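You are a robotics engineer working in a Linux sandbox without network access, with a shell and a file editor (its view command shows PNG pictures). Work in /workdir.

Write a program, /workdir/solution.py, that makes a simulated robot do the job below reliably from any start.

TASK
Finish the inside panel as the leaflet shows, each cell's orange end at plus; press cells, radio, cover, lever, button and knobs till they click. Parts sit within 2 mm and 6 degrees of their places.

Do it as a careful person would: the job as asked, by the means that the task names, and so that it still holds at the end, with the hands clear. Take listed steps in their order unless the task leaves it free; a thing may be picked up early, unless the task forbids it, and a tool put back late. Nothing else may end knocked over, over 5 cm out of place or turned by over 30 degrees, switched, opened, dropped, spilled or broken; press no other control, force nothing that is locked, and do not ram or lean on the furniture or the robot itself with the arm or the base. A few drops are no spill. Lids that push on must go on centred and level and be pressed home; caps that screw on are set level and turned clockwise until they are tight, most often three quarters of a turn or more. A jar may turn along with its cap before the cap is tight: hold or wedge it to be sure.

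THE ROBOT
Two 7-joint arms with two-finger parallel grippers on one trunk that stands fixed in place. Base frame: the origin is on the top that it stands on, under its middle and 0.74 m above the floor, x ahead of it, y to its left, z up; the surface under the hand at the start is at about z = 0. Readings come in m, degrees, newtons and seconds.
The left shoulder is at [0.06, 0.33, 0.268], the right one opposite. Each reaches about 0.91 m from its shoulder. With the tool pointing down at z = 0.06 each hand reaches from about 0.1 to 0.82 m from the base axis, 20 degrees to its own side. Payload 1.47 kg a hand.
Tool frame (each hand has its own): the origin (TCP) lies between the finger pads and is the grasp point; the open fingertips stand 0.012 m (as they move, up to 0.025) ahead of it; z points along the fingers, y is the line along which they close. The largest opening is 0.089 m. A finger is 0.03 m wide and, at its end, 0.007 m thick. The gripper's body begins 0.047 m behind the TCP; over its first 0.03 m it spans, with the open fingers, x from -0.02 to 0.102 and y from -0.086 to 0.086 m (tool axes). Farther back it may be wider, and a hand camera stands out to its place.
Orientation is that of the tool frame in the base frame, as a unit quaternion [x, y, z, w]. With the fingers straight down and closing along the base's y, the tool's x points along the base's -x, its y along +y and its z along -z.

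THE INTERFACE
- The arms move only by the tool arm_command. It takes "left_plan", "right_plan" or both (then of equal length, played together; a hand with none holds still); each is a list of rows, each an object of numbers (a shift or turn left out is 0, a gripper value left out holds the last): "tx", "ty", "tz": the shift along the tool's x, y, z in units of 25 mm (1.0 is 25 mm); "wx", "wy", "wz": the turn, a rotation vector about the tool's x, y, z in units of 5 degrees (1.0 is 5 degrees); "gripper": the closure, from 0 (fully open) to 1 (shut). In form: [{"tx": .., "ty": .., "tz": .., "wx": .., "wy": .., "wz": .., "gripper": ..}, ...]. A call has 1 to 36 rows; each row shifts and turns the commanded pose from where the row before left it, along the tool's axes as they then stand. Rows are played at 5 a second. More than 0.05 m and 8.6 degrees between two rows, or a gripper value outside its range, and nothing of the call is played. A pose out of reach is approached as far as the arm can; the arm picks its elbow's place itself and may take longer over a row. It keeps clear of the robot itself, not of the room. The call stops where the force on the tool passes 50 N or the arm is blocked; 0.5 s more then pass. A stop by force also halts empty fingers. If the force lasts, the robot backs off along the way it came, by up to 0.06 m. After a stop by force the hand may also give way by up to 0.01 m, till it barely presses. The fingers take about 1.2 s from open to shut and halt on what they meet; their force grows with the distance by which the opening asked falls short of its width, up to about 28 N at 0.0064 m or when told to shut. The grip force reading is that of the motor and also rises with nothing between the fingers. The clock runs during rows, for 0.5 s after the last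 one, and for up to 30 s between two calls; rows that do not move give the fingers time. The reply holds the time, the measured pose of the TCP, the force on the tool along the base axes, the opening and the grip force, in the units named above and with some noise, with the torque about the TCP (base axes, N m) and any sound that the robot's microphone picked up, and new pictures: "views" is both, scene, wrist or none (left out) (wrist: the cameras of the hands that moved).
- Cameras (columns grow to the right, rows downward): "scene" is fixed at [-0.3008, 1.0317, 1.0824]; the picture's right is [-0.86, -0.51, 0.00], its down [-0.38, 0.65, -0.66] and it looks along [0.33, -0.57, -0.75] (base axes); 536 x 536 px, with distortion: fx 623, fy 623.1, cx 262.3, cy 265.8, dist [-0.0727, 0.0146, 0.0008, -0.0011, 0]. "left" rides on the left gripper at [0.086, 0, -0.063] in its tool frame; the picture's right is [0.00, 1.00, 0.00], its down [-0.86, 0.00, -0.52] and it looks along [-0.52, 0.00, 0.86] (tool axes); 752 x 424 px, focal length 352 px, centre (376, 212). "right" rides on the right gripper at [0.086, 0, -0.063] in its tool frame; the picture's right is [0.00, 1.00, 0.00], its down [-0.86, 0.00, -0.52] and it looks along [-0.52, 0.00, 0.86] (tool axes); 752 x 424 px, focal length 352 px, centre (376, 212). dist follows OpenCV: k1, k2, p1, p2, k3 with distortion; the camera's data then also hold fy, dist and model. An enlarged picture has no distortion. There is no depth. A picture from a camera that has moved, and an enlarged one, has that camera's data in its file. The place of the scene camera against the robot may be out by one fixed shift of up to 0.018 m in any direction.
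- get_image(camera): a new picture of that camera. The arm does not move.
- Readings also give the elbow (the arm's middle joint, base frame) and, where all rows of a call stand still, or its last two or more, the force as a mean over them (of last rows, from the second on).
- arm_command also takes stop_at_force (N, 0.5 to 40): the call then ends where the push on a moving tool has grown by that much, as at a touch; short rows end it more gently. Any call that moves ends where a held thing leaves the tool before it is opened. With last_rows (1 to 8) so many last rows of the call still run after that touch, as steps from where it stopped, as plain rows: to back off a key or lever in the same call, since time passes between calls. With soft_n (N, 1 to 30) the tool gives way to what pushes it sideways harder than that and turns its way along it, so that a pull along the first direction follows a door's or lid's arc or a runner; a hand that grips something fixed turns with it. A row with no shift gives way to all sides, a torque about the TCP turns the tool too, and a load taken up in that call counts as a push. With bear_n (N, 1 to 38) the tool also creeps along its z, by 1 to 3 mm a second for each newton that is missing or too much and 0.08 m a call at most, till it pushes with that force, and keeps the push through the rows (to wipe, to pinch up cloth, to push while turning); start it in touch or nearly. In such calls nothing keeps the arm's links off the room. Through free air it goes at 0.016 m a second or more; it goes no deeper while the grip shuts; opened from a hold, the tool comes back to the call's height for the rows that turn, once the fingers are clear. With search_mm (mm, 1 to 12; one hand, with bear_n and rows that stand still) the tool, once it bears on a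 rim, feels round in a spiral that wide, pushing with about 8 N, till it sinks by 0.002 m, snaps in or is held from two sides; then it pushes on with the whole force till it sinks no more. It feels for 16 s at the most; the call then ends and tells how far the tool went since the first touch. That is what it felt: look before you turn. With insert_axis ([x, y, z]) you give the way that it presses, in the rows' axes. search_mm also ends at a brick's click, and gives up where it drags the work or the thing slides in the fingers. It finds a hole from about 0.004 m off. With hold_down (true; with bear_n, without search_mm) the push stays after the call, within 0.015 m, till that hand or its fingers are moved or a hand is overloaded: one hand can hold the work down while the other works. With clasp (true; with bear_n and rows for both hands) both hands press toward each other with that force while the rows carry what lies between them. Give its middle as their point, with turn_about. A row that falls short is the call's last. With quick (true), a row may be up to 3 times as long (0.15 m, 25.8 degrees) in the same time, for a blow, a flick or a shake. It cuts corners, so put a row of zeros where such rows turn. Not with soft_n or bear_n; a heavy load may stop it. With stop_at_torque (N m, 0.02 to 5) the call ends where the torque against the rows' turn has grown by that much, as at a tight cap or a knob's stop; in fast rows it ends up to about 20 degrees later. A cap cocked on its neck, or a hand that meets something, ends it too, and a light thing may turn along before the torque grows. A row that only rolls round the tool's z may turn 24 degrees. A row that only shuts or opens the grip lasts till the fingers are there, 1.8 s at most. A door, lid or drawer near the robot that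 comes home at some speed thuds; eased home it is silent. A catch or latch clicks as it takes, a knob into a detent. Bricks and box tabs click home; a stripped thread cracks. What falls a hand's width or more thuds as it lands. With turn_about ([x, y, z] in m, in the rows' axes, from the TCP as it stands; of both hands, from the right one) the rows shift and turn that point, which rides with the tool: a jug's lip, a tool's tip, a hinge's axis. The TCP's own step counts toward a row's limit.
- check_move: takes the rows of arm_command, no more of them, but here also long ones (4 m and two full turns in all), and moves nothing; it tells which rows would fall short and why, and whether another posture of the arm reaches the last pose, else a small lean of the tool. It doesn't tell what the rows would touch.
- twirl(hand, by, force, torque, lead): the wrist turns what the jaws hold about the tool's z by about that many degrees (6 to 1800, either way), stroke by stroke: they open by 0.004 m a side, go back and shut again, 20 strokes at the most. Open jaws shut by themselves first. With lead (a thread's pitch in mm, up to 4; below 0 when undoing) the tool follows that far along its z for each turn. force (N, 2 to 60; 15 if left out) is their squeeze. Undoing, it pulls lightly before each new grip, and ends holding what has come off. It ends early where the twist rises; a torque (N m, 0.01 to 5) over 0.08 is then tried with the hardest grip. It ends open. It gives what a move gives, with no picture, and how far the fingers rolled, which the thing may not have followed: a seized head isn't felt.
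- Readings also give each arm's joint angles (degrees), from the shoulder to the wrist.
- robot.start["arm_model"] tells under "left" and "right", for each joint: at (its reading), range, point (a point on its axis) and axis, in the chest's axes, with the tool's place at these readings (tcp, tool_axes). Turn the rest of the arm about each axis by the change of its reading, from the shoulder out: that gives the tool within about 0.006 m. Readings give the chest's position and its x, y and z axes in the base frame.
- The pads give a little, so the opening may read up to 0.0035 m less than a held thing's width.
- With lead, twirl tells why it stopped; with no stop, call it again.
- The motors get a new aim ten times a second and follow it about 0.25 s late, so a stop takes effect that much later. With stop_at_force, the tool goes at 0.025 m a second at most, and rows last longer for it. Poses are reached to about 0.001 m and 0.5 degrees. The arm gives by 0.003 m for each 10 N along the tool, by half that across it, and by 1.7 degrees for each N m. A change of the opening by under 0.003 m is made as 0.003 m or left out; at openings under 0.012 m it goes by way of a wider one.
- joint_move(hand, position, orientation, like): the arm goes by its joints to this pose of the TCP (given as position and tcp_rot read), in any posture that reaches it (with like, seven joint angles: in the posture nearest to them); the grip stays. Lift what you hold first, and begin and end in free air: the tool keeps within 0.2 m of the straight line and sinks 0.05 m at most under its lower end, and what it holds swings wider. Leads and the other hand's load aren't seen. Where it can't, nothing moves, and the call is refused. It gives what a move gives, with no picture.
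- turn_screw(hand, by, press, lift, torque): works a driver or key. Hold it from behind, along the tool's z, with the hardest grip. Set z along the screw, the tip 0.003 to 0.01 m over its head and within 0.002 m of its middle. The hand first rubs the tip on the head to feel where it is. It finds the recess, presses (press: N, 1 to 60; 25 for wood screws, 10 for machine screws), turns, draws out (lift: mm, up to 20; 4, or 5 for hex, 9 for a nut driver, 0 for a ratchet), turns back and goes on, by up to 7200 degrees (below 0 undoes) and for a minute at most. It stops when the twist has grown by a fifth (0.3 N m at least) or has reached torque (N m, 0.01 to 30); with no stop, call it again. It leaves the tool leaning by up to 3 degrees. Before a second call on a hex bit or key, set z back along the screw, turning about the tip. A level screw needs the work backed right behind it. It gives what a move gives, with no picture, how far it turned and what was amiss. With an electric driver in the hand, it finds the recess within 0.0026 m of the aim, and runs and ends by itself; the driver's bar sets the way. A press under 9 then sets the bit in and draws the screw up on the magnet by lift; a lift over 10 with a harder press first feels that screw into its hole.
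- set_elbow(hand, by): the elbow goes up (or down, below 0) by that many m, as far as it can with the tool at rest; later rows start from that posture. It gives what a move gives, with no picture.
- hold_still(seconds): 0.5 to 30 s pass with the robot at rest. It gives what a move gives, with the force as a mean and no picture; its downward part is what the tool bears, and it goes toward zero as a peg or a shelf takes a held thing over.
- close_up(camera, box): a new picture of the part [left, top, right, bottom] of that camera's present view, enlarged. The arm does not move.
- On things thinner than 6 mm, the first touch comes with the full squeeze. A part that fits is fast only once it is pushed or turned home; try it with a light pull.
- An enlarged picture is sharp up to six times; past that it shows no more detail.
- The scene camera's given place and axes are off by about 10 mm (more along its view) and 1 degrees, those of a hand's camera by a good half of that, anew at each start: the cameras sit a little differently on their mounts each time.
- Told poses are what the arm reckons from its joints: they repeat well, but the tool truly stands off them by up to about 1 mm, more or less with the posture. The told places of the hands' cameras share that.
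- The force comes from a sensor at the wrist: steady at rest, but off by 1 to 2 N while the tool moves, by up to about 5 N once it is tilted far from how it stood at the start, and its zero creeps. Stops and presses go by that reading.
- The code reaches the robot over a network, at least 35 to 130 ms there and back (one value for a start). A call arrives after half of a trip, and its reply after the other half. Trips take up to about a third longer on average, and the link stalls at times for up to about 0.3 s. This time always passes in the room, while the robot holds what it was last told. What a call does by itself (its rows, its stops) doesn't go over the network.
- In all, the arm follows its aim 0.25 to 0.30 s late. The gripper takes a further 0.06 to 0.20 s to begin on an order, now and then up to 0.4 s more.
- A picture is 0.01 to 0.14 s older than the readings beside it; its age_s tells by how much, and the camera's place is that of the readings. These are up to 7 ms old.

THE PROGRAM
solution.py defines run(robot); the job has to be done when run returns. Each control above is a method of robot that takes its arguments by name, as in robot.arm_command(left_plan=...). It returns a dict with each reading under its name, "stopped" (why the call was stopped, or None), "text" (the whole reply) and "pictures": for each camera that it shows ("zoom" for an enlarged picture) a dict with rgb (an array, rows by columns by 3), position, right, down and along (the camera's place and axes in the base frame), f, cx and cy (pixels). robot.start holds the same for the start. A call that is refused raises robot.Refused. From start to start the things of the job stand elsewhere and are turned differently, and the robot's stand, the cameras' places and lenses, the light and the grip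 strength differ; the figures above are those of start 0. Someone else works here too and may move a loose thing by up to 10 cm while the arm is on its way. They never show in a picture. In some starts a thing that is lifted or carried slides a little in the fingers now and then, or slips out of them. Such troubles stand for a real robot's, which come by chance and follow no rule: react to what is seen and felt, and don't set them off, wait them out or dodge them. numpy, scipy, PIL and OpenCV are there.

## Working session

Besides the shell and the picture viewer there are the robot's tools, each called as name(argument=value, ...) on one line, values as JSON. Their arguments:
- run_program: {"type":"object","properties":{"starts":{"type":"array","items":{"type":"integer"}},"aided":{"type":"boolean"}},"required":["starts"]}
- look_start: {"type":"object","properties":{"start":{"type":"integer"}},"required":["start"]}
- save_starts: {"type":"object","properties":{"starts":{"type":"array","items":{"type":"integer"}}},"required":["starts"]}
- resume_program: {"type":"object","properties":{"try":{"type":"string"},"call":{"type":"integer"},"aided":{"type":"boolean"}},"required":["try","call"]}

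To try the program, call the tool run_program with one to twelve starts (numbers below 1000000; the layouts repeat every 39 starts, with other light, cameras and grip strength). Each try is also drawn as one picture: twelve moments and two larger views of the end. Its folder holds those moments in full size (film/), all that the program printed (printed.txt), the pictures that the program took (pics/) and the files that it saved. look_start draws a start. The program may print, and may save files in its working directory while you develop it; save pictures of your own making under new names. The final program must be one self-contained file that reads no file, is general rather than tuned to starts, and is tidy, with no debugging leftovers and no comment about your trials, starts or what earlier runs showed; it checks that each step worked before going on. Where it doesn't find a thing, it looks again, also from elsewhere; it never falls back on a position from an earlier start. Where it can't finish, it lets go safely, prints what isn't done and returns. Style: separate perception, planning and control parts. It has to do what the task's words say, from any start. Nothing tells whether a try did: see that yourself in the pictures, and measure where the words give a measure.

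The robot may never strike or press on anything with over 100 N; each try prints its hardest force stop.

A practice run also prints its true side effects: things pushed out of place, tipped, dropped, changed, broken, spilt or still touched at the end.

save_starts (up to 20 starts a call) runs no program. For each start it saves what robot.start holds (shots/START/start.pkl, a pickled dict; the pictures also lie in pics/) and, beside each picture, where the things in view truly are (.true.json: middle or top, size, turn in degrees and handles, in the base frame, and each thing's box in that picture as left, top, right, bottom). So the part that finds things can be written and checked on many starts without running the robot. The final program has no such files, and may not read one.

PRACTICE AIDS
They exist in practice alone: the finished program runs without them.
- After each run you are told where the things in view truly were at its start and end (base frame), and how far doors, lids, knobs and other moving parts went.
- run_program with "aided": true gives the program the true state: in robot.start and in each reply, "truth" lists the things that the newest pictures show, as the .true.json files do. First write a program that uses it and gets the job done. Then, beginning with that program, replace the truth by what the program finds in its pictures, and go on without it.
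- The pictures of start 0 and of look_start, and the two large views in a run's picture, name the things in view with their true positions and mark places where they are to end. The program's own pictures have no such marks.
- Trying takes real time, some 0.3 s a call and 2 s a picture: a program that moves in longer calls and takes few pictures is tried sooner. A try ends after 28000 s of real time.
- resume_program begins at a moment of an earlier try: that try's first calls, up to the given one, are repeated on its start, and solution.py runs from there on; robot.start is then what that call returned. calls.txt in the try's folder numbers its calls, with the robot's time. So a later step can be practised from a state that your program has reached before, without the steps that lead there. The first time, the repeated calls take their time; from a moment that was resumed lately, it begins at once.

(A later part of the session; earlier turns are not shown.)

View /workdir/dev/m1.png

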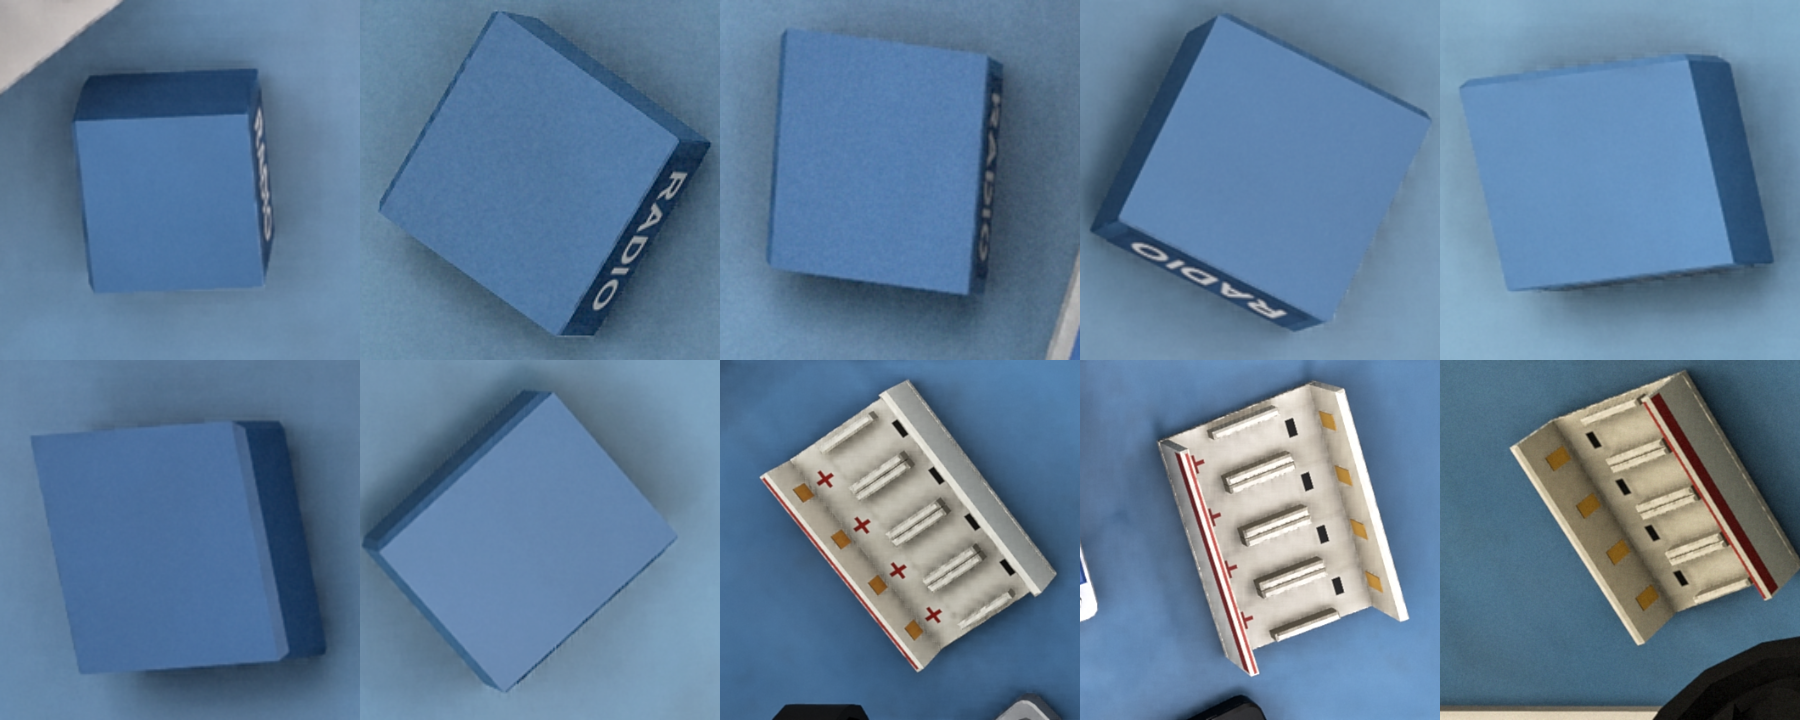

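```bash
cd /workdir && ls && wc -l src/*.py dev/*.py
```

```text
__pycache__
dev
pics
runs
shots
solution.py
src
start0
   190 src/a_geometry.py
    57 src/b1_hand.py
   157 src/b2_parts.py
   105 src/b3_arm.py
    37 src/b4_world.py
   177 src/c1_fit.py
   144 src/c2_chart.py
    67 src/d1_grips.py
   180 src/d2_room.py
   210 src/d3_moves.py
    86 src/e1_rig.py
    42 dev/ba.py
    76 dev/base.py
    13 dev/e1.py
    30 dev/e2.py
    23 dev/e3.py
    17 dev/e4.py
    24 dev/e5.py
    20 dev/e6.py
    39 dev/kin.py
    25 dev/layouts.py
    14 dev/leafrect.py
    57 dev/lib.py
    13 dev/mont.py
    14 dev/ortho.py
    83 dev/param.py
    33 dev/rect.py
     5 dev/t1.py
    28 dev/t_arm.py
    16 dev/t_cal.py
    14 dev/t_case.py
    14 dev/t_fing.py
    15 dev/t_furn.py
    18 dev/t_patch.py
    14 dev/t_plan.py
    10 dev/t_self.py
     9 dev/t_self2.py
    28 dev/truth.py
    95 dev/x0.py
    41 dev/x1.py
    17 dev/x2.py
  2257 total
```

```bash
cd /workdir && cat src/a_geometry.py src/b1_hand.py src/b2_parts.py
```

```text
"""Assembles the inside panel as its leaflet shows.

Lengths are in millimetres and angles in degrees; poses are 4 x 4 matrices.
The parts of this file: geometry, models, perception, planning, control and the job.
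"""
import copy
import functools
import itertools
from dataclasses import dataclass, field, replace

import cv2
import numpy as np
from scipy import ndimage
from scipy.sparse.csgraph import dijkstra
from scipy.spatial import ConvexHull
from scipy.spatial.transform import Rotation


# ======================================================================================
# Geometry
# ======================================================================================

X, Y, Z = np.eye(3)


def pose(position=(0, 0, 0), rotation=np.eye(3)):
    T = np.eye(4)
    T[:3, :3], T[:3, 3] = rotation, position
    return T


def shift(x=0.0, y=0.0, z=0.0):
    return pose((x, y, z))


def turn(axis, angle):
    return pose(rotation=Rotation.from_rotvec(np.asarray(axis) * angle, degrees=True).as_matrix())


def twist(six):
    """The pose for a shift and a rotation vector."""
    return pose(six[:3], Rotation.from_rotvec(six[3:], degrees=True).as_matrix())


def untwist(T):
    return np.r_[T[:3, 3], Rotation.from_matrix(T[:3, :3]).as_rotvec(degrees=True)]


inverse = np.linalg.inv


def carry(T, points):
    """The points as one pose moves them, or as each of several poses does."""
    points = np.asarray(points, float)
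    moved = points @ np.swapaxes(T[..., :3, :3], -1, -2)
    return moved + (T[..., :3, 3] if points.ndim == 1 else T[..., None, :3, 3])


def norm(v):
    return np.linalg.norm(v, axis=-1)


def unit(v):
    return v / np.maximum(norm(v), 1e-12)[..., None]


def apart(A, B):
    """Distance and angle between two poses."""
    six = untwist(inverse(A) @ B)
    return norm(six[:3]), norm(six[3:])


def tilt_of(direction):
    """Angle between a direction and straight up."""
    return np.degrees(np.arccos(np.clip(direction[..., 2], -1, 1)))


def rectangle(x, y, corner=0.0):
    """Outline of a rectangle about the origin, its corners rounded by the given radius."""
    if not corner:
        return np.array([[x, y], [-x, y], [-x, -y], [x, -y]]) / 2
    angles = np.radians([90 * k + a for k in range(4) for a in (0, 30, 60, 90)])
    centres = np.repeat(rectangle(x - 2 * corner, y - 2 * corner), 4, axis=0)
    return centres + corner * np.c_[np.cos(angles), np.sin(angles)]


def circle(diameter, sides=24):
    angles = np.arange(sides) * 2 * np.pi / sides
    return diameter / 2 * np.c_[np.cos(angles), np.sin(angles)]


def at_height(outline, z):
    return np.c_[outline, np.full(len(outline), float(z))]


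def loft(*layers):
    """Corners of the convex solid through the given (outline, height) layers."""
    return np.concatenate([at_height(outline, z) for outline, z in layers])


def slab(x, y, low, high, corner=0.0, top=0.0, bottom=0.0, at=(0, 0)):
    """A rectangular solid; top and bottom are the chamfers of its two ends."""
    def outline(inset):
        return rectangle(x - 2 * inset, y - 2 * inset, corner and max(corner - inset, 0.3)) + at
    return loft((outline(bottom), low), (outline(0), low + bottom), (outline(0), high - top), (outline(top), high))


def disc(diameter, low, high, top=0.0, bottom=0.0, sides=24):
    insets = (bottom, low), (0, low + bottom), (0, high - top), (top, high)
    return loft(*[(circle(diameter - 2 * inset, sides), z) for inset, z in insets])


def block(xs, ys, zs):
    return np.array(np.meshgrid(xs, ys, zs), float).reshape(3, -1).T


def lattice(low, high, pitch):
    """Points that fill a box, its faces included."""
    return block(*[np.linspace(a, b, int(np.ceil((b - a) / pitch)) + 1) for a, b in zip(low, high)])


class Solid:
    """A convex solid with its faces and edges."""

    def __init__(self, corners):
        hull = ConvexHull(corners)
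        self.corners = corners[hull.vertices]
        self.planes = np.unique(hull.equations.round(5), axis=0)
        self.edges = []
        for face, neighbours in enumerate(hull.neighbors):
            for k, other in enumerate(neighbours):
                one, two = hull.equations[face, :3], hull.equations[other, :3]
                if other > face and one @ two < 0.9995:
                    self.edges.append((*corners[np.delete(hull.simplices[face], k)], one, two))

    def hides(self, points, eye, skin=0.08):
        """Whether the solid stands between each point and the eye."""
        height = points @ self.planes[:, :3].T + self.planes[:, 3] + skin
        rate = (eye - points) @ self.planes[:, :3].T
        crossing = -height / np.where(np.abs(rate) < 1e-9, 1e-9, rate)
        enter = np.where(rate <= -1e-9, crossing, 0).max(axis=1)
        leave = np.where(rate > -1e-9, crossing, 1).min(axis=1)
        return enter < leave

    def distance(self, points):
        """A lower bound of the distance to the points, negative inside."""
        return (points @ self.planes[:, :3].T + self.planes[:, 3]).max(axis=-1)

    def roof(self, T, places):
        """Height of the solid's top over each place (x, y) when it stands at T; nothing where it isn't."""
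        planes = self.planes @ inverse(T)
        slope = np.where(np.abs(planes[:, 2]) < 1e-4, 1e-4, planes[:, 2])
        level = -(places @ planes[:, :2].T + planes[:, 3]) / slope
        top, bottom = level[..., slope > 0].min(axis=-1), level[..., slope < 0].max(axis=-1)
        return np.where(top >= bottom, top, 0.0)


class Shape:
    """Convex solids and outlines drawn on them, sampled into the edge points that a camera can see."""

    def __init__(self, solids, marks=(), spacing=1.0):
        self.solids = [Solid(corners) for corners in solids]
        self.corners = np.concatenate([solid.corners for solid in self.solids])
        self.low, self.high = self.corners.min(axis=0), self.corners.max(axis=0)
        self.middle = (self.low + self.high) / 2
        self.radius = norm(self.corners - self.middle).max()
        edges = [(*edge, 0.0) for solid in self.solids for edge in solid.edges]
        for loop, facing in marks:
            edges += [(a, b, facing, facing, 1.5) for a, b in zip(loop, np.roll(loop, -1, axis=0))]
        rows = []
        for a, b, one, two, lift in edges:
            count = int(norm(b - a) / spacing + 0.6)
            rows += [np.r_[a + (b - a) * (k + 0.5) / count, unit(b - a), one, two, lift] for k in range(count)]
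        rows = np.array(rows)
        self.points, self.tangents, self.one, self.two, self.lift = np.split(rows, [3, 6, 9, 12], axis=1)
        self.crease = ((self.one * self.two).sum(axis=1) < 0.8) | (self.lift[:, 0] > 0)

    def hides(self, points, eye, skin=0.08):
        return np.any([solid.hides(points, eye, skin) for solid in self.solids], axis=0)

    def distance(self, points):
        return np.min([solid.distance(points) for solid in self.solids], axis=0)

    def seen_from(self, eye):
        """Indices of the edge points in sight, and which of them lie on the rim of their solid."""
        sight = unit(eye - self.points)
        one, two = (self.one * sight).sum(axis=1) > 0, (self.two * sight).sum(axis=1) > 0
        index = np.flatnonzero(np.where(self.crease, one | two, one ^ two))
        index = index[~self.hides(self.points[index] + self.lift[index] * self.one[index], eye)]
        return index, (one ^ two)[index]
# ======================================================================================
# Models: the hand
# ======================================================================================

FULL_GAP = 88.8
CAMERA = pose((86.2, 0, -62.9), Rotation.from_euler('zy', (90, -31.05), degrees=True).as_matrix())
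FOCAL, PICTURE = 351.5, np.array([752, 424])
DOWN = turn(Y, 180)


def tip_reach(gap):
    """How far the fingertips stand ahead of the TCP; the linkage swings them on a circle."""
    return np.sqrt(55.0 ** 2 - (gap / 2 - 9.0) ** 2) - 30.0


@functools.cache
def finger_shape(gap, ends_only=False):
    """Both fingers in the tool frame."""
    tip, solids = tip_reach(gap), []
    for side in (1, -1):
        for plate in (slab(32, 40, 2, 7, corner=4), slab(30, 38, 0, 2, corner=3)):
            solids.append(np.c_[plate[:, 0], side * (gap / 2 + plate[:, 2]), tip - 20 + plate[:, 1]])
        if not ends_only:
            solids.append(block((-8, 8), side * (gap / 2 + np.array([7, 13.5])), (tip - 50, tip - 7)))
            solids.append(block((-14, 14), side * (gap / 2 + np.array([2, 18])), (tip - 70, tip - 40)))
    return Shape(solids, spacing=0.7)


def hand_boxes(gap, opened):
    """Boxes (low, high) that hold the hand while it opens from one gap to another: the fingers, then the rest."""
    inner, outer, tip = gap / 2, opened / 2, max(tip_reach(gap), tip_reach(opened))
    fingers = np.array([[(-16, inner, tip - 42), (16, outer + 7, tip - 1.2)],
                        [(-13.5, inner, tip - 3), (13.5, outer + 7, tip)],
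                        [(-8, inner + 7, tip - 42), (8, outer + 13.5, tip - 6.5)]])
    links = np.array([[(-16, inner, -50), (16, outer + 20, tip - 40)], [(-10, 20, -92), (10, outer + 42, -44)]])
    body = np.array([[(-24, -50, -85), (26, 50, -47)], [(-38, -50, -160), (38, 50, -85)],
                     [(-58, -18, -122), (-38, 18, -84)], [(38, -8, -130), (80, 8, -85)],
                     [(73, -16, -102), (112, 16, -62)]])
    return [np.concatenate([boxes, np.sort(boxes * [1, -1, 1], axis=1), *more])
            for boxes, more in ((fingers, []), (links, [body]))]


@functools.cache
def hand_skin(gap, opened):
    """Points on the faces of the hand's boxes: those of the fingers, and those of the rest."""
    skins = []
    for boxes, pitch in zip(hand_boxes(gap, opened), (3.0, 12.0)):
        points = [(lattice(low, high, pitch), low, high) for low, high in boxes]
        skins.append(np.concatenate([p[((p == low) | (p == high)).any(axis=1)] for p, low, high in points]))
    return skins


def box_distance(boxes, points):
    """Distance from the nearest of the points (..., n, 3) to the nearest box."""
    points = points[..., None, :]
    outside = np.maximum(np.maximum(boxes[:, 0] - points, points - boxes[:, 1]), 0)
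    return np.sqrt((outside ** 2).sum(axis=-1).min(axis=(-1, -2)))
# ======================================================================================
# Models: the parts, the housing and the furniture
#
# A part's frame has its origin at the foot of the axis along which it goes in, and is parallel to the
# housing's frame once the part is home. That lies in the middle of the housing's top, y toward the knobs.
# ======================================================================================

# Tests on a view's colour: (blue over red, want of green, brightness), all in logarithms.
HUES = {
    'blue': lambda colour: colour[..., 0] > 0.45,
    'red': lambda colour: (colour[..., 0] < -0.6) & (colour[..., 1] > 0.45),
    'yellow': lambda colour: (colour[..., 0] < -0.6) & (colour[..., 1] < 0.45),
}


@dataclass
class Pinch:
    """Two opposite faces that the pads can take: a frame between them with its y across, and their half sizes."""
    frame: np.ndarray
    width: float
    half: tuple
    cost: float = 0.0
    leans: tuple = tuple(range(0, 360, 15))     # the directions from which the fingers may come


def pinch(across, at, width, half, cost=0.0):
    lie = {'x': turn(Z, 90), 'y': np.eye(4), 'z': turn(X, 90)}[across]
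    return [Pinch(shift(*at) @ lie, width, half, cost)]


def round_pinches(diameter, low, high, cost=0.0):
    return [Pinch(shift(z=(low + high) / 2) @ turn(Z, angle), diameter, (0, (high - low) / 2), cost)
            for angle in range(0, 180, 15)]


@dataclass(eq=False)
class Kind:
    name: str
    shape: Shape
    pinches: list
    order: int                  # in how many positions about its axis it looks the same
    seats: list                 # where it ends in the housing's frame
    lead: float                 # how far above its seat it first meets its socket
    loose: tuple = (0,)         # how far above its seat the fingers may let it go
    clicks: bool = True
    bite: float = 3.0           # how far the pads must reach onto its faces
    axis: np.ndarray = field(default_factory=lambda: Z)
    hues: tuple = ()

    @property
    def turns(self):
        return np.array([turn(self.axis, 360 * k / self.order) for k in range(self.order)])

    def filling(self):
        points = lattice(self.shape.low + 0.3, self.shape.high - 0.3, max(1.2, self.shape.radius / 22))
        return points[self.shape.distance(points) < 0]


def mark(outline, z, at=(0, 0)):
    return at_height(outline + at, z), Z


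def carrier_shape():
    solids = [slab(58, 90, 0, 3, bottom=0.8)] + [slab(3, 90, 2.8, 20.5, top=0.6, at=(x, 0)) for x in (27.5, -27.5)]
    solids += [slab(24, 3, 2.8, 8.5, top=0.7, at=(0, y + side)) for y in CELL_ROWS for side in (9, -9)]
    return Shape(solids, [mark(rectangle(3, 6.6), 3.3, (-16.5, y)) for y in CELL_ROWS], spacing=0.8)


def knob_kind(name, blade, diameter, shoulder, y):
    shape = Shape([slab(blade, 4, 0, 9.5, bottom=0.6), disc(diameter, 9, shoulder, top=1, bottom=0.8),
                   slab(diameter - 0.4, 8.2, shoulder - 0.5, 26, corner=2.2, top=1)], spacing=0.5)
    fin = (0, 0, (shoulder + 25) / 2), (25 - shoulder) / 2
    pinches = (pinch('y', fin[0], 8.2, (diameter / 2 - 2.5, fin[1]))
               + pinch('x', fin[0], diameter - 0.4, (2, fin[1]), cost=3)
               + pinch('y', (0, 0, 5), 4, (blade / 2, 4), cost=2) + pinch('x', (0, 0, 5), blade, (2, 4), cost=2)
               + round_pinches(diameter, 9.8, shoulder - 1, cost=2))
    return Kind(name, shape, pinches, 2, [shift(0, y, -9)], lead=9, loose=(0, 2))


CELL_ROWS = (32.25, 10.75, -10.75, -32.25)
POCKET, HUB = -110.0, 12.0
LYING = turn(Y, 90)

RADIO = Kind(
    'radio', Shape([slab(28, 10, 0, 25, bottom=0.8)], spacing=0.5),
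    pinch('y', (0, 0, 13), 10, (14, 12)) + pinch('x', (0, 0, 13), 28, (5, 12), cost=0.5)
    + pinch('z', (0, 0, 12.5), 25, (13, 4.2), cost=1),
    2, [shift(0, -40, -15)], lead=15, loose=(0, 3))
CARRIER = Kind(
    'carrier', carrier_shape(),
    pinch('x', (0, 0, 10.5), 58, (45, 9.5))
    + pinch('x', (27.5, 0, 14), 3, (45, 6), cost=3) + pinch('x', (-27.5, 0, 14), 3, (45, 6), cost=3),
    1, [shift(0, POCKET, -15)], lead=15, loose=(0, 2, 4), clicks=False)
CELL = Kind(
    'cell', Shape([carry(LYING, solid) for solid in (disc(14.26, -25, 10, bottom=0.7), disc(14.26, 10, 24.1, top=0.7),
                                                     disc(5, 21, 25, sides=12))], spacing=0.6),
    [Pinch(turn(X, roll), 14.26, (23.5, 0), abs(roll) / 15, tuple(range(135, 226, 5))) for roll in (0, 15, -15, 30, -30)],
    24, [shift(0, POCKET + y, -4.9) for y in CELL_ROWS], lead=17, loose=(7, 9, 11, 13), bite=1.2, axis=X)
COVER = Kind(
    'cover', Shape([slab(66, 100, 0, 9, corner=5, top=1), slab(32, 12, 8.5, 17.7, corner=2, top=0.8)], spacing=0.8),
    pinch('y', (0, 0, 13), 12, (14, 4)) + pinch('x', (0, 0, 13), 32, (4, 4), cost=1)
    + pinch('x', (0, 0, 4), 66, (45, 4), cost=1),
    2, [shift(0, POCKET, 0)], lead=6)
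CASSETTE = Kind(
    'cassette', Shape([disc(32, 0, 9.9, top=0.2, bottom=0.5), slab(40, 6, 0, 9.9), disc(22, 9.5, 18, top=1)],
                      [mark(rectangle(10.35, 10.35), 18), mark(rectangle(8.5, 8.5), 17)], spacing=0.5),
    round_pinches(22, 10, 17) + round_pinches(32, 0.5, 9.7, cost=1),
    2, [shift(0, HUB, -10)], lead=10, loose=(0, 3), clicks=False)
SPINDLE = Kind(
    'spindle', Shape([slab(8, 8, 0, 40, top=0.8, bottom=0.8)], spacing=0.5),
    pinch('x', (0, 0, 20), 8, (4, 19)) + pinch('y', (0, 0, 20), 8, (4, 19)),
    4, [shift(0, HUB, -15)], lead=23, loose=(0, 4), clicks=False)
LEVER = Kind(
    'lever', Shape([disc(24, 0, 22.5, bottom=0.8), slab(35, 94, 22, 31, corner=5, top=1, bottom=1, at=(0, -25))],
                   [mark(circle(10.4, 12), 31), mark(circle(8.4, 12), 30)], spacing=0.7),
    pinch('x', (0, 0, 26.5), 35, (17, 3.5)) + pinch('x', (0, -42, 26.5), 35, (25, 3.5), cost=0.5)
    + pinch('z', (0, -44, 26.5), 9, (16.5, 27), cost=1) + round_pinches(24, 1, 22, cost=2),
    1, [shift(0, HUB, 8)], lead=17)
BUTTON = Kind(
    'button', Shape([disc(7.8, 0, 7.5, bottom=0.6, sides=16), disc(20, 7, 14.5, top=1.5, bottom=0.6)], spacing=0.5),
    round_pinches(20, 7.6, 13) + round_pinches(7.8, 0.6, 7, cost=1) + pinch('z', (0, 0, 7.25), 14.5, (2.4, 2.4), cost=2),
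    24, [shift(0, HUB, 32)], lead=7)
RED_KNOB = knob_kind('privacy knob', 8, 23, 13, 115.5)
BLACK_KNOB = knob_kind('thumb knob', 12, 27, 14, 68)

STEPS = (RADIO, CARRIER, CELL, COVER, CASSETTE, SPINDLE, LEVER, BUTTON, RED_KNOB, BLACK_KNOB)


def housing_shape():
    marks = [mark(circle(4.5, 12), 0.5, at) for at in ((26, -53.8), (-26, -53.8), (0, 157.5))]
    marks.append(mark(circle(5, 12), 0, (26, -18)))
    for wider, z in ((2, 0), (0, -1)):
        for across, along, y in ((58.4, 90.4, POCKET), (28.2, 10.2, -40), (12.3, 4.3, 68), (8.3, 4.3, 115.5)):
            marks.append(mark(rectangle(across + wider, along + wider), z, (0, y)))
        half = circle(32.9 + wider, 32)[1:16:2]
        notch = np.array([40.4 + wider, 6.4 + wider]) / 2
        half[[0, -1], 1] = notch[1]
        half = np.r_[[notch], half, [notch * [-1, 1]]]
        marks.append(mark(np.r_[half, -half], z, (0, HUB)))
    return Shape([slab(70, 335, -26, 0, corner=7.5, top=1, at=(0, -1))], marks, spacing=0.8)


HOUSING = housing_shape()
HOUSING_TOP = 35.0
FIXTURE = Shape([block((-59, 47), (-192, 192), (-35, -22)), block((-42, 42), (-175, 175), (-26, -10))], spacing=4)
PARTS_BOARD = Shape([slab(140, 220, 0, 5, corner=6), slab(26, 26, 5, 18, at=(-35, 75)),
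                     slab(22, 18, 5, 15, at=(-35, 15)), slab(22, 18, 5, 15, at=(-35, -45)),
                     slab(7.6, 7.6, 5, 20, at=(35, 73)), slab(20, 9, 5, 27, at=(35, 5)),
                     disc(16, 5, 13, sides=12) + (35, -88, 0)], spacing=2)
CELL_BOARD = Shape([slab(70, 190, 0, 5, corner=6, top=0.7)] + [slab(28, 3, 4.8, 10.5, top=0.8, at=(0, 48 * k + side))
                                                      for k in (-1.5, -0.5, 0.5, 1.5) for side in (9, -9)], spacing=2)
BOARDS, BOARD_TOP = (PARTS_BOARD, CELL_BOARD), 5.0
EASEL = Shape([np.r_[block((-96, 97), (-210, 210), (0, 3)), block((55, 97), (-210, 210), (265,))]], spacing=5)
MAST = Shape([disc(106, 0, 55), block((-140, 35), (-35, 35), (50, 102)),
              loft((circle(44, 8) + (-5, 0), 100), (circle(44, 8) + (-200, 0), 1000))], spacing=20)
ARM_FOOT = Shape([disc(130, 0, 12), disc(96, 0, 200), block((-95, -40), (-30, 30), (0, 55))], spacing=20)
```

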